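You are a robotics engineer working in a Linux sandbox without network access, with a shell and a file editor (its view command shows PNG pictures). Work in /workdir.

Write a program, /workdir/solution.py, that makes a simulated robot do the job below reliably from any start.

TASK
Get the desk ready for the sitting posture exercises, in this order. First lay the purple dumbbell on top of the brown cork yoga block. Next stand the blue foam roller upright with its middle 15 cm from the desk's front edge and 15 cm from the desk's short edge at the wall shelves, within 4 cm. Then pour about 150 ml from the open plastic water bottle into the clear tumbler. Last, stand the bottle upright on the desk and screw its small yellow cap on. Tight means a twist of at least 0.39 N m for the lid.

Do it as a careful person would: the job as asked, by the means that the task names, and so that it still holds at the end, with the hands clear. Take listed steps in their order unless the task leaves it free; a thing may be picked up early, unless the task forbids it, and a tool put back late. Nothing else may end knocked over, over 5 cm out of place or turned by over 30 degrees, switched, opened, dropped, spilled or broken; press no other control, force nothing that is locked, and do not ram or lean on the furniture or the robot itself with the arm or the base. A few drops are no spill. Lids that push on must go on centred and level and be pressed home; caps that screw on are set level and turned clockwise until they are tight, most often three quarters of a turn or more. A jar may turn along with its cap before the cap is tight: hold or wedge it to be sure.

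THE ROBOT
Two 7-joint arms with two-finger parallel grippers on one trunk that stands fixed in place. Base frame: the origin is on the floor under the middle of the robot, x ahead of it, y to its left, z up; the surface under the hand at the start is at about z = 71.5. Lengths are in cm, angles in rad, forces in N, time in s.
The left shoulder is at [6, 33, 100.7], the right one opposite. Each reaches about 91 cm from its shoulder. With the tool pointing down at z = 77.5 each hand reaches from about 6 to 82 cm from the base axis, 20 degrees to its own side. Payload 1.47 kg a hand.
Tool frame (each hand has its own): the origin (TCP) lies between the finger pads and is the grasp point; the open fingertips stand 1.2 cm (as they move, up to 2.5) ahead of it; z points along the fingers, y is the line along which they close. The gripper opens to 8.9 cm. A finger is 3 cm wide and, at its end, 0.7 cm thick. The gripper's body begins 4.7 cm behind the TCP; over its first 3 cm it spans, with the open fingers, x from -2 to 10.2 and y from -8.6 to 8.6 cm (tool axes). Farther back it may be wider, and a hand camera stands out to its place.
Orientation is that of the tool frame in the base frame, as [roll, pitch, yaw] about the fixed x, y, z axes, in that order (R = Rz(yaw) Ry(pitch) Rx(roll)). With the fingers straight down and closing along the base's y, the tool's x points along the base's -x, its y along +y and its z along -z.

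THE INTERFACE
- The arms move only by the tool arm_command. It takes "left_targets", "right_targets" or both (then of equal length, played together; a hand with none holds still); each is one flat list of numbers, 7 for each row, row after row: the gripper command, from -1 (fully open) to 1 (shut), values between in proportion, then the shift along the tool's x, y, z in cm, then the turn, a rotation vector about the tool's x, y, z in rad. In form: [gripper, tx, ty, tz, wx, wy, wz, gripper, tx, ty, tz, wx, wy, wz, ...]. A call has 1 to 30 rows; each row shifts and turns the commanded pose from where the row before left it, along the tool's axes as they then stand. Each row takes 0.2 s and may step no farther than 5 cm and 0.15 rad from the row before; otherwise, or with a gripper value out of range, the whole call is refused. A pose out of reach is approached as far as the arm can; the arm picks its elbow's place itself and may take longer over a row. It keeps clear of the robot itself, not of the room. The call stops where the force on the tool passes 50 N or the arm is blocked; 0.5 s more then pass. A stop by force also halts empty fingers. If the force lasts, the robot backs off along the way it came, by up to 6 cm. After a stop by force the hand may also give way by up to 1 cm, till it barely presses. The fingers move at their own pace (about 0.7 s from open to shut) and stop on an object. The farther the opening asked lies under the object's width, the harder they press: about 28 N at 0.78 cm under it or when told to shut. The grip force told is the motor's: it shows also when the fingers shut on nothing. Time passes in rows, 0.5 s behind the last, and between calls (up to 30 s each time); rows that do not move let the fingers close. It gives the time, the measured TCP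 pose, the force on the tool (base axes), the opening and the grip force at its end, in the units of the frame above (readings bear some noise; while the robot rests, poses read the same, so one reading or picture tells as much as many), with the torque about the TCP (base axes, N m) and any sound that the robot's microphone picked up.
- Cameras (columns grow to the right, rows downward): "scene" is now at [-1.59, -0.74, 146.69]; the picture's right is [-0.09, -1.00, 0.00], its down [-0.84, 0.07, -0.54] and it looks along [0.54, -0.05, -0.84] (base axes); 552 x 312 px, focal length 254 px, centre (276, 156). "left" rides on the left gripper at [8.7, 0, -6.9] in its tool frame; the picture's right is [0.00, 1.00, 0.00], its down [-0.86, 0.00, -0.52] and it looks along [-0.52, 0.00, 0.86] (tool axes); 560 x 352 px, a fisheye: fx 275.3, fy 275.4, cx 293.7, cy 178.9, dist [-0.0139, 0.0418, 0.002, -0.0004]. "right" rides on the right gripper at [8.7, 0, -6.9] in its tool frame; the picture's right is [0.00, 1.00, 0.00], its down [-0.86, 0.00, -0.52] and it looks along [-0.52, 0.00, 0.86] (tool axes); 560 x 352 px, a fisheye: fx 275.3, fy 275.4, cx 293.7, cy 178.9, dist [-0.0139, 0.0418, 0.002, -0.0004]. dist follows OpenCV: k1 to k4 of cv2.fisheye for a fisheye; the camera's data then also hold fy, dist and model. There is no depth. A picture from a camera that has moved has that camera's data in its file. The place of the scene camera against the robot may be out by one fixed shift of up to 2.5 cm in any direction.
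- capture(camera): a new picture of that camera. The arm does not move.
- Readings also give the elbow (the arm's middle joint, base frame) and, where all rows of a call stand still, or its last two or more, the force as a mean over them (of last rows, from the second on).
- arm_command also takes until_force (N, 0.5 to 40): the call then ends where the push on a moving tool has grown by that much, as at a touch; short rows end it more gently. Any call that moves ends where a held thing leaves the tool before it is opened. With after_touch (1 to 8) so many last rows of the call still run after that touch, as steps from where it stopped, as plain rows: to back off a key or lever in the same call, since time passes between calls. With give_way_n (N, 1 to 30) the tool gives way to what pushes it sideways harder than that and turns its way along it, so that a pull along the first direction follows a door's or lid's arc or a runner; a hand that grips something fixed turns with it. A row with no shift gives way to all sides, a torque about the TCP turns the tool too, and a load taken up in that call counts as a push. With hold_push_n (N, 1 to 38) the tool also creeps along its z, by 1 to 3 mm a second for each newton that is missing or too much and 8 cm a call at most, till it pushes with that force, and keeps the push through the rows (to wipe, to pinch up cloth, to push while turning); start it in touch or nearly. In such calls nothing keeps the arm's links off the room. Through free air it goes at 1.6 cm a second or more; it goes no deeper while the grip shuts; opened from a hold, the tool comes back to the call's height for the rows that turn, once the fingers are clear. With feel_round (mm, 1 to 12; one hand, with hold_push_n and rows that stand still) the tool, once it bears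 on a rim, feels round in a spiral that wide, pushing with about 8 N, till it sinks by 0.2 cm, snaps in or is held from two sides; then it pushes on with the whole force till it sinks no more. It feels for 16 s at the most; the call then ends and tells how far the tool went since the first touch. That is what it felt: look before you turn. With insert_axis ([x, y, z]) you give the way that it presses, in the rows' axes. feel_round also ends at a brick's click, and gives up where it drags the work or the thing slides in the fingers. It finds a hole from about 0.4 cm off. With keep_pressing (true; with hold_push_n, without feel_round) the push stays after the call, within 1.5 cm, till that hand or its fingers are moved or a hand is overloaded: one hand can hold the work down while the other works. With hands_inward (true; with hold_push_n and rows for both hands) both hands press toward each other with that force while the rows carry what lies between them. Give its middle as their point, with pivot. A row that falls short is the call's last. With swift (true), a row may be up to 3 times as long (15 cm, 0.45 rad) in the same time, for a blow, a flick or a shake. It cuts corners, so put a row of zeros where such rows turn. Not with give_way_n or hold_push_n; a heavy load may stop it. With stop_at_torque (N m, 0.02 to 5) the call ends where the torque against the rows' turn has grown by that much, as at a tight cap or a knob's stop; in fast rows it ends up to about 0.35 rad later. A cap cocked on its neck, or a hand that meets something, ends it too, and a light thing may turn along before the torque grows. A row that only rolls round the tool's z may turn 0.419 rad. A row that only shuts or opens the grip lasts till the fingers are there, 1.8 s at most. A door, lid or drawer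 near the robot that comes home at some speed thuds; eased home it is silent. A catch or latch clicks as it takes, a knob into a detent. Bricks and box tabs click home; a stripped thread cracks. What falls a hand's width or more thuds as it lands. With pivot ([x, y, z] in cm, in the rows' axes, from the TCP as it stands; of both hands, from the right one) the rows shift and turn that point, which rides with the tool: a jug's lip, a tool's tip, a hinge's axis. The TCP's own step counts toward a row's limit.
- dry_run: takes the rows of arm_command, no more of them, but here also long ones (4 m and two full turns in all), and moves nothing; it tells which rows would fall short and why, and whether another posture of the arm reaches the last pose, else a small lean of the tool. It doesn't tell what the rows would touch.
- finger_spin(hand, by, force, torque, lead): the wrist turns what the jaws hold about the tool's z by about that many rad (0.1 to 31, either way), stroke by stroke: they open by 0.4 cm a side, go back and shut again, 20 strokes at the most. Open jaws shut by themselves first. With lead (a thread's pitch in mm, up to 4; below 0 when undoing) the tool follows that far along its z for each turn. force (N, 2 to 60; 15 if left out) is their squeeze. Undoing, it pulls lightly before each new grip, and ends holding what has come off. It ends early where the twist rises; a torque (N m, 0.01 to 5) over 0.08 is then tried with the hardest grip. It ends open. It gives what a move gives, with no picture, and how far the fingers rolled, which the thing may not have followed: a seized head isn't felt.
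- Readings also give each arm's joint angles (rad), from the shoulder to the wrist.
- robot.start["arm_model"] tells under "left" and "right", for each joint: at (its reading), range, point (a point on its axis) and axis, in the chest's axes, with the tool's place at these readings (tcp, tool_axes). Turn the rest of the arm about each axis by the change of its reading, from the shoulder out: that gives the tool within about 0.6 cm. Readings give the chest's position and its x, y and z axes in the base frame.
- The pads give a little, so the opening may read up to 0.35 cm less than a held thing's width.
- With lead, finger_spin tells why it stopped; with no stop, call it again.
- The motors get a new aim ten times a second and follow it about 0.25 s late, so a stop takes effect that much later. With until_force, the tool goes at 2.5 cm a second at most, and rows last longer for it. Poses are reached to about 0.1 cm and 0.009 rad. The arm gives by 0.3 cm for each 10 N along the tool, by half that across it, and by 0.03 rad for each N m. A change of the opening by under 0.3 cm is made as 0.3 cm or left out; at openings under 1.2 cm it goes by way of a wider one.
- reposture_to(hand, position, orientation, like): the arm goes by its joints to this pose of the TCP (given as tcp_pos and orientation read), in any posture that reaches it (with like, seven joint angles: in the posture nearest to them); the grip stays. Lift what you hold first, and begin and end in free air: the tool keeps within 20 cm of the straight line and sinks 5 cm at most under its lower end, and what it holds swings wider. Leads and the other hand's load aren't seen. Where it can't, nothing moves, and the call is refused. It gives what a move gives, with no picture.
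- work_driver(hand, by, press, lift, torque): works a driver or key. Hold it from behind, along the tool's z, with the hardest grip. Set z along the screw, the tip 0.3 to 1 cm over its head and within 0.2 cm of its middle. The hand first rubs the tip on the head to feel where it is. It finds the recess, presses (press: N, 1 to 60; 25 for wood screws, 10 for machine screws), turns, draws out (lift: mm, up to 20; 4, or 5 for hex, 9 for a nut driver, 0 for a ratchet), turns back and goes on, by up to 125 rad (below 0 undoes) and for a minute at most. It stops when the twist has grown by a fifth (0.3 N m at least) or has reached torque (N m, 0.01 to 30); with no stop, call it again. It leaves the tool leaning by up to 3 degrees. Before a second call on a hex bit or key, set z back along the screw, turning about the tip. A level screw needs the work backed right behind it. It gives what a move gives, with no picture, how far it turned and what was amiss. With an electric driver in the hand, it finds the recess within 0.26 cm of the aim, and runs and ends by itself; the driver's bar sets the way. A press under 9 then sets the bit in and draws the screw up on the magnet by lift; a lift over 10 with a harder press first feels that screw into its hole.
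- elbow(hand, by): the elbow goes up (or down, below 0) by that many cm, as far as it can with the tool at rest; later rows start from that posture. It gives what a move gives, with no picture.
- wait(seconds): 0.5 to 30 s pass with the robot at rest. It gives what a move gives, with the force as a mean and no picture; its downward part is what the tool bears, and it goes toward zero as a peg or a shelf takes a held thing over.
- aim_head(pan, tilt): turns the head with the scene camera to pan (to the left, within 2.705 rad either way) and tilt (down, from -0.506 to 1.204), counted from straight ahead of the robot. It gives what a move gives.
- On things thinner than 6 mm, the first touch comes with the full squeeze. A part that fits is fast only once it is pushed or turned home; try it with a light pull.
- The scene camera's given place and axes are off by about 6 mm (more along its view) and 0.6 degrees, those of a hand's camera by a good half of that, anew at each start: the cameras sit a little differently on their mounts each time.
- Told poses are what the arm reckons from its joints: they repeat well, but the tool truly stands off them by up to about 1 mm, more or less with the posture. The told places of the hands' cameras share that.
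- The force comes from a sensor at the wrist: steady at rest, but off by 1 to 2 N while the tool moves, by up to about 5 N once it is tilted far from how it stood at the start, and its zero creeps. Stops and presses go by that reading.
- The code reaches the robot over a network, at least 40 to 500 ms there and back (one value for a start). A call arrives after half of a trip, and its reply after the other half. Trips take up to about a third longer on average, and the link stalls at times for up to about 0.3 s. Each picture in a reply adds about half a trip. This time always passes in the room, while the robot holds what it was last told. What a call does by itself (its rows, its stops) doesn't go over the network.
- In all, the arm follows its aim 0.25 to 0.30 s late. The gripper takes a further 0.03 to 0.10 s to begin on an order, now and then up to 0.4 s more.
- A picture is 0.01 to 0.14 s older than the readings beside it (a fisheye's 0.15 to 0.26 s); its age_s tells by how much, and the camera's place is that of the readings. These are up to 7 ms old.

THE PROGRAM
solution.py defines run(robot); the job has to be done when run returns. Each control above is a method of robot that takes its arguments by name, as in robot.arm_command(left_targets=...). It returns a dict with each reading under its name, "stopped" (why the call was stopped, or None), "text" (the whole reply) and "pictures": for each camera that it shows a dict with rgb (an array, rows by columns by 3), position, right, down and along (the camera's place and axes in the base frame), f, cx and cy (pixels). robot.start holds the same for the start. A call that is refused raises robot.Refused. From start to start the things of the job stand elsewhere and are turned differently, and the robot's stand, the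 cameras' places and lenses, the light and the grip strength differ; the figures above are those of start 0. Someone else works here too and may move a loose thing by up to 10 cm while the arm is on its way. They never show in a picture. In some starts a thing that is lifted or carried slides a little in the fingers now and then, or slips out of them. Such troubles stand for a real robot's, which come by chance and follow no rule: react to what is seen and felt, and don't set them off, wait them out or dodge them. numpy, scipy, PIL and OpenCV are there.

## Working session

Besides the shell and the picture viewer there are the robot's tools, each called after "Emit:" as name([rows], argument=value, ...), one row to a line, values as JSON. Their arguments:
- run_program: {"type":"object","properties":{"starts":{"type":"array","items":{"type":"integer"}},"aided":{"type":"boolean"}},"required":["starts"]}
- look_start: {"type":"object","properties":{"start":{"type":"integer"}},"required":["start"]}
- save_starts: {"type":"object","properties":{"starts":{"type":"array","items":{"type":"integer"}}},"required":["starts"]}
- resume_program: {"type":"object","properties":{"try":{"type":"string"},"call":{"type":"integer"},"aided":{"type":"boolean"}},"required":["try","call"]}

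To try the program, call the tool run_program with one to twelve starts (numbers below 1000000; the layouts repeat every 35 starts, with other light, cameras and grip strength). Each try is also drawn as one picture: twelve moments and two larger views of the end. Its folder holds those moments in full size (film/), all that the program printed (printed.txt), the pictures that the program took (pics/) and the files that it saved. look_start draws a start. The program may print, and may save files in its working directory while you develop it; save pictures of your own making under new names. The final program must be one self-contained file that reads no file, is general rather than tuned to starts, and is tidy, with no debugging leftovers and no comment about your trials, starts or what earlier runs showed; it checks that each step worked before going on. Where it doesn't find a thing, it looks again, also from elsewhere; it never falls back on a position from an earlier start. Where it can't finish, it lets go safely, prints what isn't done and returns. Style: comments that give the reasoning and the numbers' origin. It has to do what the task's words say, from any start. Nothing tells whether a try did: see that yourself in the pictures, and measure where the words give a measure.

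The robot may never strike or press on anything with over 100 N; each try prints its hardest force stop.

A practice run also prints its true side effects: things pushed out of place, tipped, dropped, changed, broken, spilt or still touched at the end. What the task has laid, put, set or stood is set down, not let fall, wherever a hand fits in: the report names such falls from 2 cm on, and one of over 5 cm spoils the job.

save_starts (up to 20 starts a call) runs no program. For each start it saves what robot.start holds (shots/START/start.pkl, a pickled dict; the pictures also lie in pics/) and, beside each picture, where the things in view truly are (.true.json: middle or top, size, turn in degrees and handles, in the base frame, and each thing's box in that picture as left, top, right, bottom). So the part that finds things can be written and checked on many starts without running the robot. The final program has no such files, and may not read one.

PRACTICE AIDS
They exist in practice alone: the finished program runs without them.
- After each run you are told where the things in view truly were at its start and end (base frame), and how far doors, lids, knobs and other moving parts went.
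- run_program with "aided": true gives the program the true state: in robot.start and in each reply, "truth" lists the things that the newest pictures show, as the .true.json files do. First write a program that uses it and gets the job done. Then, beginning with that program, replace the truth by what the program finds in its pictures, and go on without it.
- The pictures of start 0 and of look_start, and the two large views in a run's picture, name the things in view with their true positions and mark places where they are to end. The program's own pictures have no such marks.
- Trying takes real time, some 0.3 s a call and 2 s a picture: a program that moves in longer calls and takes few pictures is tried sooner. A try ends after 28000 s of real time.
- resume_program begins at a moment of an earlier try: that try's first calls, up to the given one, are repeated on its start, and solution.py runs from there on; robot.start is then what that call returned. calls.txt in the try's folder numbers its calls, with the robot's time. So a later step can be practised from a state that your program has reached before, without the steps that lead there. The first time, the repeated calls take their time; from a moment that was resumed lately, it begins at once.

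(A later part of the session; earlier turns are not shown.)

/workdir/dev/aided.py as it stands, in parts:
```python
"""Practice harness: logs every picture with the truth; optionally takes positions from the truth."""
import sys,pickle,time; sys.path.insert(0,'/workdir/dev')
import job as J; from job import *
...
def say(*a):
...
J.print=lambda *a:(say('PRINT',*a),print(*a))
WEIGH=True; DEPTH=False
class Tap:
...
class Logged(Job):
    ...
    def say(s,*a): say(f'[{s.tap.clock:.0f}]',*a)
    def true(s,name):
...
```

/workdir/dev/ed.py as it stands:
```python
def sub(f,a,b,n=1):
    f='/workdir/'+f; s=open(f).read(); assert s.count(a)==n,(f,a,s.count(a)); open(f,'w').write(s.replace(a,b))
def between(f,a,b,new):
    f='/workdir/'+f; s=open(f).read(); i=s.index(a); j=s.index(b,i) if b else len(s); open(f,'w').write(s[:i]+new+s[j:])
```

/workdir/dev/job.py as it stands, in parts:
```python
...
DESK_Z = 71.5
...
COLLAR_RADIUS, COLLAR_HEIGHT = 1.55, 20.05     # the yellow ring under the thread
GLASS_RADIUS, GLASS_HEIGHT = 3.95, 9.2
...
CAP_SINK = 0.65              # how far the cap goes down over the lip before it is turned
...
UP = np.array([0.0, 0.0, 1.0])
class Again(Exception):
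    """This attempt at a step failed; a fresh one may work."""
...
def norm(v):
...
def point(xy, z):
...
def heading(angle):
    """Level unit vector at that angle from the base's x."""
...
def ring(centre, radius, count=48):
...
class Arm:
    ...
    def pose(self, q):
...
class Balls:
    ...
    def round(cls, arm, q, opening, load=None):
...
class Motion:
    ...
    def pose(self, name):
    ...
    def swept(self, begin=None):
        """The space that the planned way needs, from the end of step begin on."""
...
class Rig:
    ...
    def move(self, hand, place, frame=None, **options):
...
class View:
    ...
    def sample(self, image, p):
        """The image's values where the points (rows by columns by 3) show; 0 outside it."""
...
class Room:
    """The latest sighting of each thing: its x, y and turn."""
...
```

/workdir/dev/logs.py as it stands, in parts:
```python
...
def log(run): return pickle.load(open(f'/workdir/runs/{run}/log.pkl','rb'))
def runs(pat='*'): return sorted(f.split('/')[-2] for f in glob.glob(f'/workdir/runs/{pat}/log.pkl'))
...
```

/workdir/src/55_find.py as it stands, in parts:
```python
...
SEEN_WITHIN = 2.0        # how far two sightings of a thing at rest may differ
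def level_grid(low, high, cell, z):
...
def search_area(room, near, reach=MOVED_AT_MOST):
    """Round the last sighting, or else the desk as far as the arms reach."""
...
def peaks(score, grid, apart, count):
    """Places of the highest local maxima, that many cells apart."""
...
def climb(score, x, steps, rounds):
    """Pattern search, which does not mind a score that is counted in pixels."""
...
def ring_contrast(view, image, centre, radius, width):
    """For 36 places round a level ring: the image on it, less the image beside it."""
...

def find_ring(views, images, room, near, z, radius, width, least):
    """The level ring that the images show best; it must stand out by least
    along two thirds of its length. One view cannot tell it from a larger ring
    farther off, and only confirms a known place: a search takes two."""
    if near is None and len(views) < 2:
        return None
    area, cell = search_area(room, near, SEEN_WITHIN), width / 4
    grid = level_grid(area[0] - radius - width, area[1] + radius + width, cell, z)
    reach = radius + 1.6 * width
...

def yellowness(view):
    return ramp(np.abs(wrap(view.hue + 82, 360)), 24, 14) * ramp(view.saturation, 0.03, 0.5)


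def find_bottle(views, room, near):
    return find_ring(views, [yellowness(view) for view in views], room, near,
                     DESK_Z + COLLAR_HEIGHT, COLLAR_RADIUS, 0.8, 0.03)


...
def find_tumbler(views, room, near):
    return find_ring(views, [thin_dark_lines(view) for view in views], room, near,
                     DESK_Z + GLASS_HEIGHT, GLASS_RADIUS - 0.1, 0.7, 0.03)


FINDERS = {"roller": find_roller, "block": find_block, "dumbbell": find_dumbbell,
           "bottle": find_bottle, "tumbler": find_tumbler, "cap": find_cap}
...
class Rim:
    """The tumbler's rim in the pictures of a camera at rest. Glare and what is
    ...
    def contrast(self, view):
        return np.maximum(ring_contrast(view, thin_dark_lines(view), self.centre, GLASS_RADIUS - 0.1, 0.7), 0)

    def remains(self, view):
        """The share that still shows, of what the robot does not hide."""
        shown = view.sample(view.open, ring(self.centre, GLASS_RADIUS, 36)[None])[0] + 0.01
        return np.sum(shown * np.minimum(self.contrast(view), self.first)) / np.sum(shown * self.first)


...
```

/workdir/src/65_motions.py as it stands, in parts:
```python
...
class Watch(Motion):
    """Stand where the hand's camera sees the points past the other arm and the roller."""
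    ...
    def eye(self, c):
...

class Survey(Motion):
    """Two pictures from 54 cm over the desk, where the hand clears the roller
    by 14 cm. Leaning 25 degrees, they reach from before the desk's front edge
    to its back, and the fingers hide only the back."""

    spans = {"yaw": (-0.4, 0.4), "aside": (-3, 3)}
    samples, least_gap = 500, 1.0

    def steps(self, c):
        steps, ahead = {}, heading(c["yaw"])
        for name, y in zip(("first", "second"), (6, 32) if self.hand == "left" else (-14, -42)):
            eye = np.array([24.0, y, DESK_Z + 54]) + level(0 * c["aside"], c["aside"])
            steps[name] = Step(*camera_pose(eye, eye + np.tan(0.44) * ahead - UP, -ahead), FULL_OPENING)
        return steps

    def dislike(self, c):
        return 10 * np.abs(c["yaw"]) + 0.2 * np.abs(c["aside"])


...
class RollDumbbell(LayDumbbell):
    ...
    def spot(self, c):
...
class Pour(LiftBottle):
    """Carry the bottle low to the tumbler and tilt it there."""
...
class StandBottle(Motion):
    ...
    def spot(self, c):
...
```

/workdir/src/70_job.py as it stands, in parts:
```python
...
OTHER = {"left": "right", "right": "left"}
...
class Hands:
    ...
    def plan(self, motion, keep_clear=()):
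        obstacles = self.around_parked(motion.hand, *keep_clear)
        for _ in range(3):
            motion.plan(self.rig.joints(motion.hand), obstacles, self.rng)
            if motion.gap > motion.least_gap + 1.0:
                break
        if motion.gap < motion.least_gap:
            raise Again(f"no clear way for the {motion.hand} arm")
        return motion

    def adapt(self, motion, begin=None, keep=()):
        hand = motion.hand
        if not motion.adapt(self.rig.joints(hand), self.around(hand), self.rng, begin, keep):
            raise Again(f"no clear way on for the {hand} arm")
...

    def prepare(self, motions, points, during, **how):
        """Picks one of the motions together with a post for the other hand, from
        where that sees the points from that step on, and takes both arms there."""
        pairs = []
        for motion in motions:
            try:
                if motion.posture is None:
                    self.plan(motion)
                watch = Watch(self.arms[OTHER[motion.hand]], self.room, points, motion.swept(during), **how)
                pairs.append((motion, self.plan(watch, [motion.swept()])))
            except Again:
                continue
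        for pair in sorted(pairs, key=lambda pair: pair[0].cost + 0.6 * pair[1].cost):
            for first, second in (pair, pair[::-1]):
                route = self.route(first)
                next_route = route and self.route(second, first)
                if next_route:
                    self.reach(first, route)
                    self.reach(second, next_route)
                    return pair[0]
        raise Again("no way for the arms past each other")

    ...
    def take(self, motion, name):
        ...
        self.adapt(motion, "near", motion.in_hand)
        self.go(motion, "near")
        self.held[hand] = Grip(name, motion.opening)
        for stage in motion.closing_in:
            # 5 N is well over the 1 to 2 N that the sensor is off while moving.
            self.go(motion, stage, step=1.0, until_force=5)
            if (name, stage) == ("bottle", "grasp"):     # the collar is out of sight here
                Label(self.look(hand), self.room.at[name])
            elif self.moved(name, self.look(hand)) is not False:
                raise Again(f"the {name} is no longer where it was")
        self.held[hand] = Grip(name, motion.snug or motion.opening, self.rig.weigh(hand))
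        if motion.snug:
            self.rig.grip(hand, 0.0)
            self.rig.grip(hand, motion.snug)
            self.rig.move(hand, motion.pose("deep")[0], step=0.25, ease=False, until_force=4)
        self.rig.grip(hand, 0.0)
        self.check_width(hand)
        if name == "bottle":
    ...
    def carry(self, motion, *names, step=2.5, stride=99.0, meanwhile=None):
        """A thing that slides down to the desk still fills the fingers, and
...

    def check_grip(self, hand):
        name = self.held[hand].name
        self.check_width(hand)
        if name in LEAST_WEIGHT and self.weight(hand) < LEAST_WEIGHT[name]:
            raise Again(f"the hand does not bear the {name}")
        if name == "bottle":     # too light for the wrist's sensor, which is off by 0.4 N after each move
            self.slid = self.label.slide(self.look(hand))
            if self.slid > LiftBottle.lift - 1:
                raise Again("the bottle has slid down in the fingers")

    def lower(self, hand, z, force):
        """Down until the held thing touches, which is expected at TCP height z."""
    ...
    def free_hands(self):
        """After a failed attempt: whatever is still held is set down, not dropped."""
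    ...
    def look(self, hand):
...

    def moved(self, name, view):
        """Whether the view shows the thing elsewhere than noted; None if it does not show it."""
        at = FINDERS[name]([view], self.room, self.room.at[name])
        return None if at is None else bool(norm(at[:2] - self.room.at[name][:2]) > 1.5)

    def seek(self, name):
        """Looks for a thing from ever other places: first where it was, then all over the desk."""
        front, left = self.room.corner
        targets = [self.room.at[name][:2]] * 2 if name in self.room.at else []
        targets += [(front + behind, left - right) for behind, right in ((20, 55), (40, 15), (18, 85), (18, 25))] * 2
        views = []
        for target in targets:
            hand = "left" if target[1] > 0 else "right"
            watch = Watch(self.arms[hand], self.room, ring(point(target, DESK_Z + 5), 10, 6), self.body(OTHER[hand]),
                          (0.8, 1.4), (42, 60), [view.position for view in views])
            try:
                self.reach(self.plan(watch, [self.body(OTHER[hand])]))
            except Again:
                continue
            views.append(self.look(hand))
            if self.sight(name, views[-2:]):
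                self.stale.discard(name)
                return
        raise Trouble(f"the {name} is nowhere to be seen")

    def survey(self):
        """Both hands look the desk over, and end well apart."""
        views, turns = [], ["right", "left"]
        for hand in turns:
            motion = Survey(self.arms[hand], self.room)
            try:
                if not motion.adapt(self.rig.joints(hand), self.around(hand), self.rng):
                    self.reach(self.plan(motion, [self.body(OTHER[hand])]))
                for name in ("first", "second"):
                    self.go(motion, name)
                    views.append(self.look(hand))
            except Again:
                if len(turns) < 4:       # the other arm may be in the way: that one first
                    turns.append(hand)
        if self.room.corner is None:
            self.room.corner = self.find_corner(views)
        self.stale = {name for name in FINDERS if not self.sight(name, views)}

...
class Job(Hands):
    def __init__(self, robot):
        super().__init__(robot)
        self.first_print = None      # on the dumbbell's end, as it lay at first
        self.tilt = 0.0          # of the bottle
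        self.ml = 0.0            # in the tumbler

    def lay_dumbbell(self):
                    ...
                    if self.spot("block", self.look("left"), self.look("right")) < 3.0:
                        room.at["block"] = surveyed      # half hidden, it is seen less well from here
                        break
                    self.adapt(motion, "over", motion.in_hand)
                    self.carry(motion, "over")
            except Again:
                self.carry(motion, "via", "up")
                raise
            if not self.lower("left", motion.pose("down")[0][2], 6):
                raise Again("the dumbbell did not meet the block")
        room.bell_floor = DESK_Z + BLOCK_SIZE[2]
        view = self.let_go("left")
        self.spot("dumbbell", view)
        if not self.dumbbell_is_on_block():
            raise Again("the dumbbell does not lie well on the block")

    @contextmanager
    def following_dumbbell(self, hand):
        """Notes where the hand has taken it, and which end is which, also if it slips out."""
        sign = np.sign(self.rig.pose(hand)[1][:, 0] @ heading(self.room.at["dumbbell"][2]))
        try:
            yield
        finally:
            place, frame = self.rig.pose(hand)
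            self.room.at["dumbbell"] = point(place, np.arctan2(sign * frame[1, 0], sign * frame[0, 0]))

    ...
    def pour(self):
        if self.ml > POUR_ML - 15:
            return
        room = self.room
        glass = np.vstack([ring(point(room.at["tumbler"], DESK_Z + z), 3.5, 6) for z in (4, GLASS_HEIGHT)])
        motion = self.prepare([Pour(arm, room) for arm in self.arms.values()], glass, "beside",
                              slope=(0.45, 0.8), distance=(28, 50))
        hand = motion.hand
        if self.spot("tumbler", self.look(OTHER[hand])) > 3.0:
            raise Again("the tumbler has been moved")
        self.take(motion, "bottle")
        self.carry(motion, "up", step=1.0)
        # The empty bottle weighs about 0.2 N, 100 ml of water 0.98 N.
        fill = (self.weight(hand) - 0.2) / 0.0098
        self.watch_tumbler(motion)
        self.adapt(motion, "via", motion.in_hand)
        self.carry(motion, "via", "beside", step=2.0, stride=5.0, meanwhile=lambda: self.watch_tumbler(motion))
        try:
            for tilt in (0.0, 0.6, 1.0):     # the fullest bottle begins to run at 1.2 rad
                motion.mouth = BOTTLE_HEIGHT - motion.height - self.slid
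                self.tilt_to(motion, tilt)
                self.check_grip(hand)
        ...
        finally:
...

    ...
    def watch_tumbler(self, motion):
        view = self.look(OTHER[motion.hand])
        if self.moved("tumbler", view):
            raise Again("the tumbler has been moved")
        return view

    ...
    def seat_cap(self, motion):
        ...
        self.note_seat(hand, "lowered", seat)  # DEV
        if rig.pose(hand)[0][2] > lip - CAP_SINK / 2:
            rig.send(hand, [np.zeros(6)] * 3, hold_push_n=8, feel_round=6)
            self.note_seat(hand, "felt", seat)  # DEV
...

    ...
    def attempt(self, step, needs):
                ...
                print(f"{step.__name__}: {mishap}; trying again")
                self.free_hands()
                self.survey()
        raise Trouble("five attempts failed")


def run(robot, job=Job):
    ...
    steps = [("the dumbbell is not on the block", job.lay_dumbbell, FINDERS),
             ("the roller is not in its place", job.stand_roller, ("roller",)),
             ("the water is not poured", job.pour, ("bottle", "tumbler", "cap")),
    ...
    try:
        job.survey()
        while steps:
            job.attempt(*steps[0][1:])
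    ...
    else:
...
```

View /workdir/tmp/a.png

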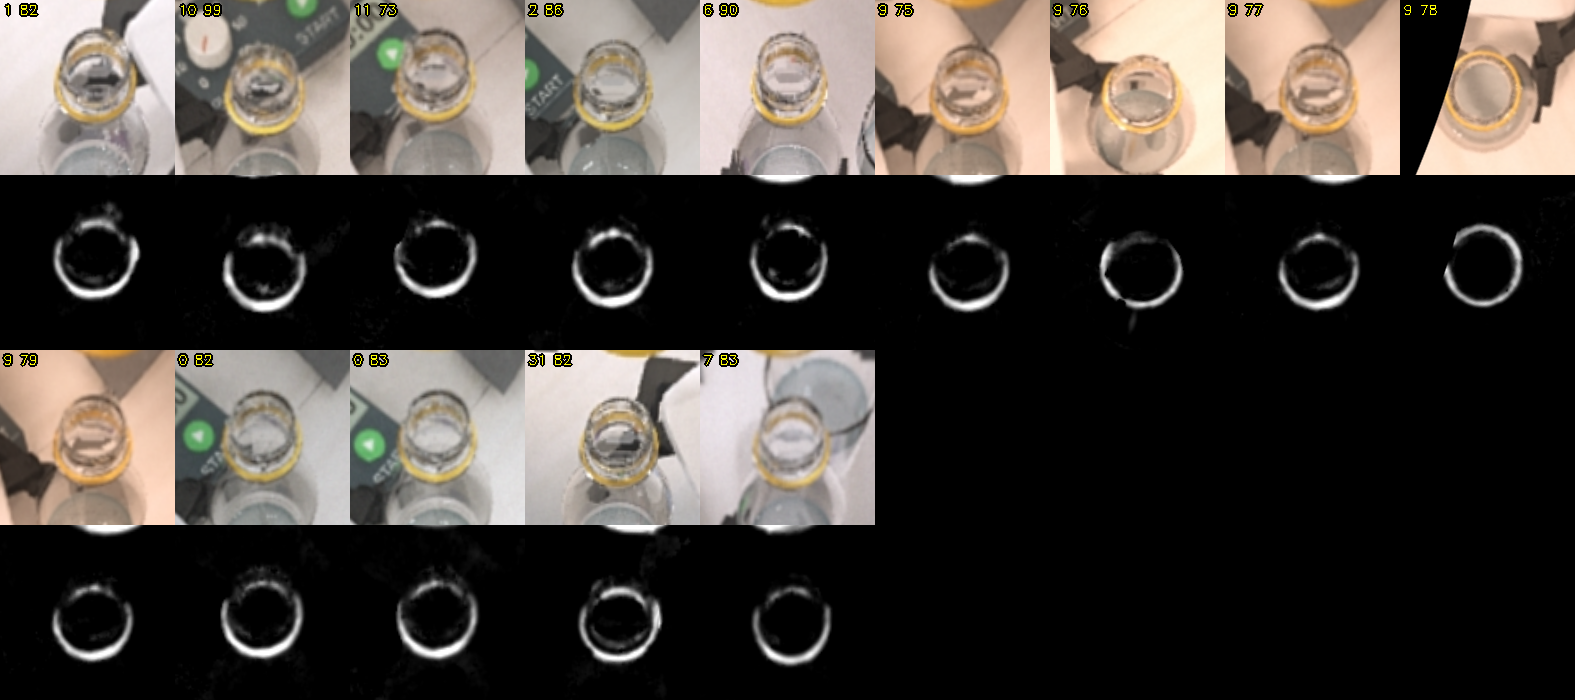

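```bash
cd /workdir; cat > tmp/e.py <<'E'
import sys; sys.path.insert(0,'/workdir/dev')
from ed import *
F='src/55_find.py'
between(F,'def find_ring(','def yellowness','''def find_ring(views, images, room, near, z, radius, width):
    """The level ring that the images show best. One view cannot tell it from a
    larger ring farther off, so a search takes two, and two thirds of its length.
    To confirm a known place half of it will do, if that stands out clearly."""
    if near is None and len(views) < 2:
        return None
    hidden, least = (33, 0.03) if near is None else (50, 0.08)
    area, cell = search_area(room, near, SEEN_WITHIN), width / 4
    grid = level_grid(area[0] - radius - width, area[1] + radius + width, cell, z)
    reach = radius + 1.6 * width
    off = (norm(level_grid((-reach, -reach), (reach, reach), cell, 0.0)) - radius) / (width / 2)
    kernel = np.float32((1 - off ** 2) * np.exp(-off ** 2 / 2))
    total = 0
    for view, image in zip(views, images):
        # The views disagree by up to half a centimetre, so each one's peaks are widened.
        match = cv2.filter2D(view.sample(image, grid), -1, kernel - kernel.mean())
        total = total + ndimage.maximum_filter(np.maximum(match, 0), 1 + 2 * int(0.4 / cell) * (len(views) > 1))
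    best, found = least, None
    for place in peaks(ndimage.gaussian_filter(total, 1), grid, int(radius / cell), 6):
        fits = []
        for view, image in zip(views, images):
            centre, _ = climb(lambda p: ring_contrast(view, image, p, radius, width).mean(), place, (0.2, 0.2, 0), 4)
            fits.append((np.percentile(ring_contrast(view, image, centre, radius, width), hidden), *centre[:2]))
        fits = np.array(sorted(fits, reverse=True)[:2])
        centre = fits[:, 1:].mean(0)
        inside = (area[0] - 0.5 < centre).all() and (centre < area[1] + 0.5).all()
        if fits[:, 0].mean() > best and fits[-1, 0] > least / 2 and inside:
            best, found = fits[:, 0].mean(), point(centre, 0.0)
    find_ring.best = best  # DEV
    return found


''')
sub(F,'''def find_bottle(views, room, near):
    return find_ring(views, [yellowness(view) for view in views], room, near,
                     DESK_Z + COLLAR_HEIGHT, COLLAR_RADIUS, 0.8, 0.03)''','''def find_bottle(views, room, near):
    return find_ring(views, [yellowness(view) for view in views], room, near, DESK_Z + COLLAR_HEIGHT, COLLAR_RADIUS, 0.8)''')
sub(F,'GLASS_RADIUS - 0.1, 0.7, 0.03)','GLASS_RADIUS - 0.1, 0.7)')
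sub(F,'''    def remains(self, view):
        """The share that still shows, of what the robot does not hide."""
        shown = view.sample(view.open, ring(self.centre, GLASS_RADIUS, 36)[None])[0] + 0.01
        return np.sum(shown * np.minimum(self.contrast(view), self.first)) / np.sum(shown * self.first)''',
'''    def remains(self, view):
        """The share that still shows, of what the robot does not hide: over 0.6
        with the bottle's neck before it, and about 0.1 of a rim that is gone."""
        shown = view.sample(view.open, ring(self.centre, GLASS_RADIUS, 36)[None])[0] + 0.01
        return np.sum(shown * np.minimum(self.contrast(view), self.first)) / np.sum(shown * self.first)''')

M='src/65_motions.py'
sub(M,'''class Survey(Motion):''','''class WatchTumbler(Watch):
    """Glass and water show best against the bare front part of the desk."""

    def dislike(self, c):
        sight = self.points - self.eye(c)[:, None]
        behind = self.points + sight * ((DESK_Z - self.points[:, 2]) / sight[..., 2])[..., None]
        depth = behind[..., 0] - self.room.corner[0]
        return super().dislike(c) + 12 * ((depth < 0.5) | (depth > 27)).mean(1)


class Survey(Motion):''')

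J='src/70_job.py'
sub(J,'def prepare(self, motions, points, during, **how):','def prepare(self, motions, points, during, post=Watch, **how):')
sub(J,'watch = Watch(self.arms[OTHER[motion.hand]], self.room, points, motion.swept(during), **how)','watch = post(self.arms[OTHER[motion.hand]], self.room, points, motion.swept(during), **how)')
sub(J,'''            elif self.moved(name, self.look(hand)) is not False:
''','''            elif not self.still_there(name, self.look(hand)):
''')
between(J,'    def moved(self','    def seek(','''    def still_there(self, name, view):
        at = FINDERS[name]([view], self.room, self.room.at[name])
        return at is not None and norm(at[:2] - self.room.at[name][:2]) < 1.5

''')
sub(J,'if self.sight(name, views[-2:]):','if self.sight(name, views[-3:]):')
sub(J,'''    def survey(self):
        """Both hands look the desk over, and end well apart."""''','''    def survey(self, names):
        """Both hands look the desk over for these things, and end well apart."""''')
sub(J,'self.stale = {name for name in FINDERS if not self.sight(name, views)}','self.stale = {name for name in names if not self.sight(name, views)}')
sub(J,'''                self.free_hands()
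                self.survey()
''','''                self.free_hands()
                self.survey(needs)
''')
sub(J,'job.stand_roller, ("roller",)),','job.stand_roller, ("roller", "bottle", "tumbler", "cap")),')
sub(J,'        job.survey()\n','        job.survey(FINDERS)\n')
between(J,'''            try:
                for _ in range(3):
                    surveyed''','''            if not self.lower("left", motion.pose("down")[0][2], 6):''','''            try:
                for _ in range(3):
                    if not self.block_has_moved():
                        break
                    self.adapt(motion, "over", motion.in_hand)
                    self.carry(motion, "over")
            except Again:        # back to where it lay, which is known to be free
                self.carry(motion, "via", "up")
                self.rig.move("left", motion.pose("deep")[0] + UP, step=1.0, until_force=6)
                raise
''')
sub(J,'''    @contextmanager
    def following_dumbbell''','''    def block_has_moved(self):
        """The watching hand sees it best; the dumbbell hides most of it from the carrying one."""
        surveyed = self.room.at["block"]
        if not any(self.sight("block", [self.look(hand)], surveyed) for hand in ("right", "left")):
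            raise Again("the block is not in sight")
        change = self.room.at["block"] - surveyed
        if norm(change[:2]) + 5 * abs(change[2]) > 3.0:
            return True
        self.room.at["block"] = surveyed         # several views tell its place better than one
        return False

    @contextmanager
    def following_dumbbell''')
sub(J,'''        motion = self.prepare([Pour(arm, room) for arm in self.arms.values()], glass, "beside",
                              slope''','''        motion = self.prepare([Pour(arm, room) for arm in self.arms.values()], glass, "beside", WatchTumbler,
                              slope''')
sub(J,'''        if self.spot("tumbler", self.look(OTHER[hand])) > 3.0:
            raise Again("the tumbler has been moved")
''','''        view = self.look(OTHER[hand])
        self.spot("tumbler", view)
        self.rim = Rim(view, room.at["tumbler"])
''')
sub(J,'''        if self.moved("tumbler", view):
''','''        if self.rim.remains(view) < 0.4:
''')
sub(J,'''        self.tilt = 0.0          # of the bottle
''','''        self.rim = None          # the tumbler's, as the watching hand sees it
        self.tilt = 0.0          # of the bottle
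''')
sub(J,'''        if rig.pose(hand)[0][2] > lip - CAP_SINK / 2:
            rig.send''','''        if rig.pose(hand)[0][2] > lip - CAP_SINK + 0.1:
            rig.send''')
A='dev/aided.py'
between(A,'    def moved(s','    def check_grip','''    def still_there(s,name,view):
        view.rec['uses'].append(name); r=super().still_there(name,view); tr=s.true(name)
        if not r or tr is not None and norm(tr[:2]-s.room.at[name][:2])>1.5: s.say('still there?',name,r,view.rec['i'],s.room.at[name],tr)
        return r
    def watch_tumbler(s,m):
        try: return super().watch_tumbler(m)
        finally:
            s.lastview.rec['uses'].append('rim'); q=s.rim.remains(s.lastview)
            if q<0.6: s.say('RIM',round(q,2),s.lastview.rec['i'])
''')
sub(A,'WEIGH=True','WEIGH=False')
E
python3 tmp/e.py && python3 dev/build.py && cd dev && cat > t13.py <<'E'
from logs import *
for n in('bottle','tumbler'):
  Q=[];F=[];miss=[]
  for run in runs('025*')+runs('018*'):
    first=True
    for rec in log(run)[4:]:
        if n in rec['uses'] and len(set(rec['uses']))<3 and (n=='bottle' or rec['i']%4==0 or first):
            first=False
            v=view(rec); tr=true(rec,n); room=Room(); room.corner=rec['corner']
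            a=FINDERS[n]([v],room,tr+(0.7,-0.7,0))
            if a is None or norm(a-tr)>0.9: miss.append((run,rec['i'],a if a is None else a-tr))
            else: Q.append(find_ring.best)
            for k in range(4):
                for d in(5,9): F.append(find_ring.best if FINDERS[n]([v],room,tr+d*heading(k*np.pi/2+d)) is not None and norm(FINDERS[n]([v],room,tr+d*heading(k*np.pi/2+d))-tr)>1.5 else 0)
  F=np.array(F); print(n,len(Q),np.percentile(Q,[0,5,20,50]),'miss',miss,'fake',(F>0).mean(),np.sort(F)[-12:])
E
python3 t13.py
```

```text
bottle 84 [0.17 0.34 0.47 0.63] miss [] fake 0.025297619047619048 [0.2  0.22 0.23 0.24 0.25 0.33 0.41 0.41 0.43 0.44 0.46 0.48]
tumbler 93 [0.15 0.27 0.85 0.95] miss [('025_start1', 15, array([-0.07,  0.95,  0.  ]))] fake 0.010638297872340425 [0.   0.   0.   0.   0.09 0.1  0.12 0.12 0.14 0.14 0.14 0.19]
```

Emit:
run_program(starts=[4,5,12,13,15,17,18,19], aided=true)

```text
start 4: the program ran to its end; ended at 364 s after 194 calls; force stops 0; side effects: none; picture: runs/030_start4/film.png
truly, at the start (base frame, cm): dumbbell middle [37.0, 3.0, 74.1], turned 0.0 degrees; yoga block middle [55.3, 36.1, 75.2], turned 103.0 degrees; foam roller middle [37.0, 15.0, 86.5], turned -90.0 degrees; desk top [66.5, -30.0, 71.5], turned -90.0 degrees; water bottle middle [31.6, -13.2, 82.1], turned 121.0 degrees; tumbler middle [42.2, -15.9, 76.1], turned 75.0 degrees; start key middle [55.7, -19.5, 75.1], slid to -0.0 (shut 0.0, open 0.2); timer dial middle [57.4, -11.6, 75.9], turned to 0.0 degrees (shut 0.0, open 270.0); stretch timer middle [57.0, -15.0, 73.3], turned -90.0 degrees; lid middle [29.0, -5.0, 72.1], turned -90.0 degrees; hourglass middle [68.5, -25.5, 77.7], turned -90.0 degrees; massage ball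 middle [61.0, 4.0, 75.2], turned -90.0 degrees
truly, at the end (base frame, cm): dumbbell middle [54.7, 36.4, 81.6], turned 101.0 degrees; yoga block middle [55.3, 36.1, 75.2], turned 103.0 degrees; foam roller middle [38.7, 30.6, 86.5], turned -82.0 degrees; desk top [66.5, -30.0, 71.5], turned -90.0 degrees; water bottle middle [33.5, -31.4, 82.1], turned 86.0 degrees; tumbler middle [42.2, -15.9, 76.1], turned 75.0 degrees; lid middle [33.5, -31.4, 92.5], turned -25.0 degrees; start key middle [55.7, -19.5, 75.1], slid to -0.0 (shut 0.0, open 0.2); stretch timer middle [57.0, -15.0, 73.3], turned -90.0 degrees; timer dial middle [57.4, -11.6, 75.9], turned to 0.0 degrees (shut 0.0, open 270.0); hourglass middle [68.5, -25.5, 77.7], turned -90.0 degrees; face cloth middle [66.1, -47.1, 71.8], its own corners [[50.6, -31.3, 71.8], [50.3, -61.5, 71.8], [80.7, -62.3, 71.8], [80.9, -32.1, 71.8]], 100% lying open; massage ball middle [61.0, 4.0, 75.2], turned -90.0 degrees
truly, parts that move: start key slides from 0 (shut) to 2 (open) mm: -0 at the start, -0 to -0 on the way, -0 at the end; timer dial turns from 0 (shut) to 270 (open) degrees: 0 at the start, 0 to 0 on the way, 0 at the end
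screw 4.52 True the twist at the wrist rose to the torque asked for
The job is done.

start 5: the program ran to its end; ended at 166 s after 90 calls; force stops 0; side effects: none; picture: runs/030_start5/film.png
truly, at the start (base frame, cm): dumbbell middle [42.0, 3.0, 74.1], turned 0.0 degrees; yoga block middle [81.4, 29.4, 75.2], turned 175.0 degrees; foam roller middle [37.6, 18.6, 86.5], turned 56.0 degrees; desk top [71.5, -30.0, 71.5], turned -90.0 degrees; water bottle middle [42.8, -17.7, 82.1], turned -3.0 degrees; tumbler middle [46.9, -44.0, 76.1], turned 80.0 degrees; start key middle [60.7, -19.5, 75.1], slid to -0.0 (shut 0.0, open 0.2); hourglass middle [73.5, -25.5, 77.7], turned -90.0 degrees; lid middle [34.0, -5.0, 72.1], turned -90.0 degrees; timer dial middle [62.5, -11.5, 75.9], turned to 0.0 degrees (shut 0.0, open 270.0); stretch timer middle [62.0, -15.0, 73.3], turned -90.0 degrees; face cloth middle [71.1, -47.1, 71.8], its own corners [[55.6, -31.3, 71.8], [55.3, -61.5, 71.8], [85.7, -62.3, 71.8], [85.9, -32.1, 71.8]], 100% lying open; massage ball middle [66.0, 12.0, 75.2], turned -90.0 degrees; massage ball middle [66.0, 4.0, 75.2], turned -90.0 degrees
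truly, at the end (base frame, cm): dumbbell middle [43.7, -13.2, 74.4], turned 2.0 degrees; yoga block middle [81.4, 29.4, 75.2], turned 175.0 degrees; foam roller middle [37.6, 18.6, 86.5], turned 56.0 degrees; desk top [71.5, -30.0, 71.5], turned -90.0 degrees; water bottle middle [42.8, -17.9, 82.1], turned -3.0 degrees; tumbler middle [46.9, -44.0, 76.1], turned 80.0 degrees
truly, parts that move: start key slides from 0 (shut) to 2 (open) mm: -0 at the start, -0 to -0 on the way, -0 at the end; timer dial turns from 0 (shut) to 270 (open) degrees: 0 at the start, 0 to 0 on the way, 0 at the end
lay_dumbbell: stopped in row 5 (left hand): the held thing left the tool; the commanded pose is now the measured one; trying again
lay_dumbbell: no way for the arms past each other; trying again
lay_dumbbell: no way for the arms past each other; trying again
lay_dumbbell: no way for the arms past each other; trying again
lay_dumbbell: no way for the arms past each other; trying again
Stopped: five attempts failed. Not done: the dumbbell is not on the block; the roller is not in its place; the water is not poured; the cap is not screwed on.

start 12: the program ran to its end; ended at 374 s after 239 calls; force stops 0; side effects: none; picture: runs/030_start12/film.png
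truly, at the start (base frame, cm): dumbbell middle [32.0, 3.0, 74.1], turned 0.0 degrees; yoga block middle [57.6, 35.6, 75.2], turned 58.0 degrees; foam roller middle [25.7, 17.7, 86.5], turned -63.0 degrees; desk top [61.5, -30.0, 71.5], turned -90.0 degrees; water bottle middle [31.6, -10.8, 82.1], turned 40.0 degrees; tumbler middle [35.5, -29.0, 76.1], turned 83.0 degrees; hourglass middle [63.5, -25.5, 77.7], turned -90.0 degrees; start key middle [50.7, -19.5, 75.1], slid to -0.0 (shut 0.0, open 0.2); timer dial middle [52.4, -11.6, 75.9], turned to 0.0 degrees (shut 0.0, open 270.0); stretch timer middle [52.0, -15.0, 73.3], turned -90.0 degrees; face cloth middle [61.1, -47.1, 71.8], its own corners [[45.6, -31.3, 71.8], [45.3, -61.5, 71.8], [75.7, -62.3, 71.8], [75.9, -32.1, 71.8]], 100% lying open; massage ball middle [56.0, 12.0, 75.2], turned -90.0 degrees; spray bottle trigger middle [95.0, -30.3, 94.0], turned to -0.0 degrees (shut 0.0, open 20.0); massage ball middle [56.0, 4.0, 75.2], turned -90.0 degrees; ball tray middle [56.0, 8.0, 73.0], turned -90.0 degrees; sponge middle [81.0, -34.0, 73.1]
truly, at the end (base frame, cm): dumbbell middle [58.0, 36.3, 81.6], turned 59.0 degrees; yoga block middle [57.6, 35.6, 75.2], turned 58.0 degrees; foam roller middle [33.6, 30.6, 86.5], turned -71.0 degrees; desk top [61.5, -30.0, 71.5], turned -90.0 degrees; water bottle middle [38.8, -16.5, 82.1], turned 114.0 degrees; tumbler middle [35.5, -29.0, 76.1], turned 83.0 degrees; lid middle [38.8, -16.5, 92.5], turned 17.0 degrees; timer dial middle [52.4, -11.6, 75.9], turned to 0.0 degrees (shut 0.0, open 270.0); start key middle [50.7, -19.5, 75.1], slid to -0.0 (shut 0.0, open 0.2); stretch timer middle [52.0, -15.0, 73.3], turned -90.0 degrees; massage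 ball middle [56.0, 4.0, 75.2], turned -90.0 degrees; massage ball middle [56.0, 12.0, 75.2], turned -90.0 degrees; ball tray middle [56.0, 8.0, 73.0], turned -90.0 degrees; hourglass middle [63.5, -25.5, 77.7], turned -90.0 degrees; resistance tube grip middle [64.8, 14.6, 72.8], turned -90.0 degrees; resistance tube middle [73.8, 0.7, 72.1]
truly, parts that move: start key slides from 0 (shut) to 2 (open) mm: -0 at the start, -0 to -0 on the way, -0 at the end; timer dial turns from 0 (shut) to 270 (open) degrees: 0 at the start, 0 to 0 on the way, 0 at the end; spray bottle trigger turns from 0 (shut) to 20 (open) degrees: -0 at the start, -0 to -0 on the way, -0 at the end
stand_roller: the hand does not bear the roller; trying again
screw 4.52 True the twist at the wrist rose to the torque asked for
The job is done.

start 13: the program ran to its end; ended at 332 s after 214 calls; force stops 0; side effects: none; picture: runs/030_start13/film.png
truly, at the start (base frame, cm): dumbbell middle [37.0, 3.0, 74.1], turned 0.0 degrees; yoga block middle [66.5, 39.3, 75.2], turned -9.0 degrees; foam roller middle [43.9, 17.3, 86.5], turned 109.0 degrees; desk top [66.5, -30.0, 71.5], turned -90.0 degrees; water bottle middle [34.7, -16.5, 82.1], turned 106.0 degrees; tumbler middle [29.3, -27.7, 76.1], turned 71.0 degrees; lid middle [29.0, -5.0, 72.1], turned -90.0 degrees; start key middle [55.7, -19.5, 75.1], slid to -0.0 (shut 0.0, open 0.2); timer dial middle [57.5, -11.5, 75.9], turned to 0.0 degrees (shut 0.0, open 270.0); stretch timer middle [57.0, -15.0, 73.3], turned -90.0 degrees
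truly, at the end (base frame, cm): dumbbell middle [67.4, 39.3, 81.6], turned -10.0 degrees; yoga block middle [66.5, 39.3, 75.2], turned -9.0 degrees; foam roller middle [39.1, 30.4, 86.5], turned 109.0 degrees; desk top [66.5, -30.0, 71.5], turned -90.0 degrees; water bottle middle [43.1, -15.5, 82.1], turned 85.0 degrees; tumbler middle [29.3, -27.7, 76.1], turned 71.0 degrees; lid middle [43.1, -15.5, 92.5], turned -7.0 degrees; timer dial middle [57.5, -11.5, 75.9], turned to 0.0 degrees (shut 0.0, open 270.0); start key middle [55.7, -19.5, 75.1], slid to -0.0 (shut 0.0, open 0.2); stretch timer middle [57.0, -15.0, 73.3], turned -90.0 degrees; massage ball middle [61.0, 4.0, 75.2], turned -90.0 degrees; massage ball middle [61.0, 12.0, 75.2], turned -90.0 degrees; hourglass middle [68.5, -25.5, 77.7], turned -90.0 degrees; ball tray middle [61.0, 8.0, 73.0], turned -90.0 degrees; resistance tube grip middle [69.8, 14.6, 72.8], turned -90.0 degrees
truly, parts that move: start key slides from 0 (shut) to 2 (open) mm: -0 at the start, -0 to -0 on the way, -0 at the end; timer dial turns from 0 (shut) to 270 (open) degrees: 0 at the start, 0 to 0 on the way, 0 at the end
screw 4.573 True the twist at the wrist rose to the torque asked for
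The job is done.

start 15: the program ran to its end; ended at 414 s after 262 calls; force stops 0; side effects: none; picture: runs/030_start15/film.png
truly, at the start (base frame, cm): dumbbell middle [40.0, -2.0, 74.1], turned 176.0 degrees; yoga block middle [70.2, 30.6, 75.2], turned 66.0 degrees; foam roller middle [38.6, 16.0, 86.5], turned -107.0 degrees; desk top [61.5, -35.0, 71.5], turned -90.0 degrees; water bottle middle [30.4, -23.8, 82.1], turned -141.0 degrees; tumbler middle [36.2, -48.7, 76.1], turned -5.0 degrees; massage ball middle [56.0, 7.0, 75.2], turned -90.0 degrees; start key middle [50.7, -24.5, 75.1], slid to -0.0 (shut 0.0, open 0.2); massage ball middle [56.0, -1.0, 75.2], turned -90.0 degrees; timer dial middle [52.4, -16.6, 75.9], turned to 0.0 degrees (shut 0.0, open 270.0); stretch timer middle [52.0, -20.0, 73.3], turned -90.0 degrees; ball tray middle [56.0, 3.0, 73.0], turned -90.0 degrees; hourglass middle [63.5, -30.5, 77.7], turned -90.0 degrees; resistance tube grip middle [64.8, 9.6, 72.8], turned -90.0 degrees; lid middle [24.0, -10.0, 72.1], turned -90.0 degrees
truly, at the end (base frame, cm): dumbbell middle [70.4, 30.6, 81.6], turned -122.0 degrees; yoga block middle [70.2, 30.6, 75.2], turned 66.0 degrees; foam roller middle [34.4, 24.9, 86.5], turned -111.0 degrees; desk top [61.5, -35.0, 71.5], turned -90.0 degrees; water bottle middle [40.1, -18.0, 82.1], turned -84.0 degrees; tumbler middle [36.2, -48.7, 76.1], turned -5.0 degrees; lid middle [40.1, -18.0, 92.5], turned -1.0 degrees; timer dial middle [52.4, -16.6, 75.9], turned to 0.0 degrees (shut 0.0, open 270.0); start key middle [50.7, -24.5, 75.1], slid to -0.0 (shut 0.0, open 0.2); stretch timer middle [52.0, -20.0, 73.3], turned -90.0 degrees; massage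 ball middle [56.0, -1.0, 75.2], turned -90.0 degrees; hourglass middle [63.5, -30.5, 77.7], turned -90.0 degrees; ball tray middle [56.0, 3.0, 73.0], turned -90.0 degrees; massage ball middle [56.0, 7.0, 75.2], turned -90.0 degrees
truly, parts that move: start key slides from 0 (shut) to 2 (open) mm: -0 at the start, -0 to -0 on the way, -0 at the end; timer dial turns from 0 (shut) to 270 (open) degrees: 0 at the start, 0 to 0 on the way, 0 at the end; left pedal turns from 0 (shut) to 360 (open) degrees: -0 at the start, -0 to -0 on the way, -0 at the end
pour: the bottle has slid down in the fingers; trying again
screw 4.485 True the twist at the wrist rose to the torque asked for
The job is done.

start 17: the program ran to its end; ended at 318 s after 204 calls; force stops 0; side effects: none; picture: runs/030_start17/film.png
truly, at the start (base frame, cm): dumbbell middle [40.2, -11.7, 74.1], turned 0.0 degrees; yoga block middle [64.7, 31.5, 75.2], turned -175.0 degrees; foam roller middle [42.7, 38.7, 86.5], turned -93.0 degrees; desk top [66.5, -30.0, 71.5], turned -90.0 degrees; water bottle middle [46.9, 14.3, 82.1], turned 68.0 degrees; tumbler middle [34.0, -28.1, 76.1], turned 117.0 degrees; timer dial middle [57.4, -11.6, 75.9], turned to 0.0 degrees (shut 0.0, open 270.0); lid middle [29.0, -5.0, 72.1], turned -90.0 degrees
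truly, at the end (base frame, cm): dumbbell middle [65.7, 31.7, 81.6], turned -174.0 degrees; yoga block middle [64.7, 31.5, 75.2], turned -175.0 degrees; foam roller middle [38.9, 29.9, 86.5], turned -93.0 degrees; desk top [66.5, -30.0, 71.5], turned -90.0 degrees; water bottle middle [44.7, -13.7, 82.1], turned -1.0 degrees; tumbler middle [34.0, -28.1, 76.1], turned 117.0 degrees; lid middle [44.7, -13.7, 92.5], turned -36.0 degrees; timer dial middle [57.4, -11.6, 75.9], turned to 0.0 degrees (shut 0.0, open 270.0); start key middle [55.7, -19.5, 75.1], slid to -0.0 (shut 0.0, open 0.2); stretch timer middle [57.0, -15.0, 73.3], turned -90.0 degrees; massage ball middle [61.0, 4.0, 75.2], turned -90.0 degrees; hourglass middle [68.5, -25.5, 77.7], turned -90.0 degrees; massage ball middle [61.0, 12.0, 75.2], turned -90.0 degrees; ball tray middle [61.0, 8.0, 73.0], turned -90.0 degrees; resistance tube middle [78.8, 0.7, 72.1]; resistance tube grip middle [69.8, 14.6, 72.8], turned -90.0 degrees
truly, parts that move: timer dial turns from 0 (shut) to 270 (open) degrees: 0 at the start, 0 to 0 on the way, 0 at the end; start key slides from 0 (shut) to 2 (open) mm: -0 at the start, -0 to -0 on the way, -0 at the end; left pedal turns from 0 (shut) to 360 (open) degrees: -0 at the start, -0 to -0 on the way, -0 at the end
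screw 4.294 True the twist at the wrist rose to the torque asked for
The job is done.

start 18: the program ran to its end; ended at 367 s after 246 calls; force stops 0; side effects: none; picture: runs/030_start18/film.png
truly, at the start (base frame, cm): dumbbell middle [55.0, 1.0, 74.1], turned 93.0 degrees; yoga block middle [79.0, 28.6, 75.2], turned 28.0 degrees; foam roller middle [42.2, 12.7, 86.5], turned -9.0 degrees; desk top [71.5, -35.0, 71.5], turned -90.0 degrees; water bottle middle [41.4, -17.7, 82.1], turned 143.0 degrees; tumbler middle [42.3, -37.6, 76.1], turned 168.0 degrees; lid middle [34.0, -10.0, 72.1], turned -90.0 degrees; start key middle [60.7, -24.5, 75.1], slid to -0.0 (shut 0.0, open 0.2); timer dial middle [62.4, -16.6, 75.9], turned to 0.0 degrees (shut 0.0, open 270.0); massage ball middle [66.0, 7.0, 75.2], turned -90.0 degrees
truly, at the end (base frame, cm): dumbbell middle [79.3, 29.2, 81.6], turned 26.0 degrees; yoga block middle [79.0, 28.6, 75.2], turned 28.0 degrees; foam roller middle [43.9, 25.7, 86.5], turned -15.0 degrees; desk top [71.5, -35.0, 71.5], turned -90.0 degrees; water bottle middle [49.7, -19.0, 82.1], turned -154.0 degrees; tumbler middle [42.3, -37.6, 76.1], turned 168.0 degrees; lid middle [49.7, -19.0, 92.5], turned -4.0 degrees; timer dial middle [62.4, -16.6, 75.9], turned to 0.0 degrees (shut 0.0, open 270.0); start key middle [60.7, -24.5, 75.1], slid to -0.0 (shut 0.0, open 0.2); stretch timer middle [62.0, -20.0, 73.3], turned -90.0 degrees; hourglass middle [73.5, -30.5, 77.7], turned -90.0 degrees; massage ball middle [66.0, -1.0, 75.2], turned -90.0 degrees; massage ball middle [66.0, 7.0, 75.2], turned -90.0 degrees; ball tray middle [66.0, 3.0, 73.0], turned -90.0 degrees; resistance tube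 middle [83.8, -4.3, 72.1]; resistance tube grip middle [74.8, 9.6, 72.8], turned -90.0 degrees
truly, parts that move: start key slides from 0 (shut) to 2 (open) mm: -0 at the start, -0 to -0 on the way, -0 at the end; timer dial turns from 0 (shut) to 270 (open) degrees: 0 at the start, 0 to 0 on the way, 0 at the end
stand_roller: no route for the right arm; trying again
screw 4.573 True the twist at the wrist rose to the torque asked for
The job is done.

start 19: the program ran to its end; ended at 436 s after 249 calls; force stops 0; side effects: none; picture: runs/030_start19/film.png
truly, at the start (base frame, cm): dumbbell middle [32.0, -2.0, 74.1], turned 0.0 degrees; yoga block middle [72.4, 29.3, 75.2], turned -9.0 degrees; foam roller middle [36.1, 13.6, 86.5], turned 177.0 degrees; desk top [61.5, -35.0, 71.5], turned -90.0 degrees; water bottle middle [39.1, -12.0, 82.1], turned -40.0 degrees; tumbler middle [28.0, -32.7, 76.1], turned -171.0 degrees; massage ball middle [56.0, 7.0, 75.2], turned -90.0 degrees; massage ball middle [56.0, -1.0, 75.2], turned -90.0 degrees; ball tray middle [56.0, 3.0, 73.0], turned -90.0 degrees; resistance tube grip middle [64.8, 9.6, 72.8], turned -90.0 degrees; start key middle [50.7, -24.5, 75.1], slid to -0.0 (shut 0.0, open 0.2); timer dial middle [52.4, -16.6, 75.9], turned to 0.0 degrees (shut 0.0, open 270.0); lid middle [24.0, -10.0, 72.1], turned -90.0 degrees
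truly, at the end (base frame, cm): dumbbell middle [73.9, 29.1, 81.6], turned -7.0 degrees; yoga block middle [72.4, 29.3, 75.2], turned -9.0 degrees; foam roller middle [34.0, 24.9, 86.5], turned 176.0 degrees; desk top [61.5, -35.0, 71.5], turned -90.0 degrees; water bottle middle [39.1, -26.1, 82.1], turned 0.0 degrees; tumbler middle [28.0, -32.7, 76.1], turned -171.0 degrees; lid middle [39.1, -26.1, 92.5], turned -22.0 degrees; timer dial middle [52.4, -16.6, 75.9], turned to 0.0 degrees (shut 0.0, open 270.0); start key middle [50.7, -24.5, 75.1], slid to -0.0 (shut 0.0, open 0.2); stretch timer middle [52.0, -20.0, 73.3], turned -90.0 degrees; hourglass middle [63.5, -30.5, 77.7], turned -90.0 degrees; massage ball middle [56.0, -1.0, 75.2], turned -90.0 degrees; ball tray middle [56.0, 3.0, 73.0], turned -90.0 degrees; massage ball middle [56.0, 7.0, 75.2], turned -90.0 degrees; resistance tube middle [73.8, -4.3, 72.1]
truly, parts that move: start key slides from 0 (shut) to 2 (open) mm: -0 at the start, -0 to -0 on the way, -0 at the end; timer dial turns from 0 (shut) to 270 (open) degrees: 0 at the start, 0 to 0 on the way, 0 at the end; spray bottle trigger turns from 0 (shut) to 20 (open) degrees: -0 at the start, -0 to -0 on the way, -0 at the end; left pedal turns from 0 (shut) to 360 (open) degrees: -0 at the start, -0 to -0 on the way, -0 at the end
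stand_roller: the hand does not bear the roller; trying again
screw 4.049 True the twist at the wrist rose to the torque asked for
The job is done.
```

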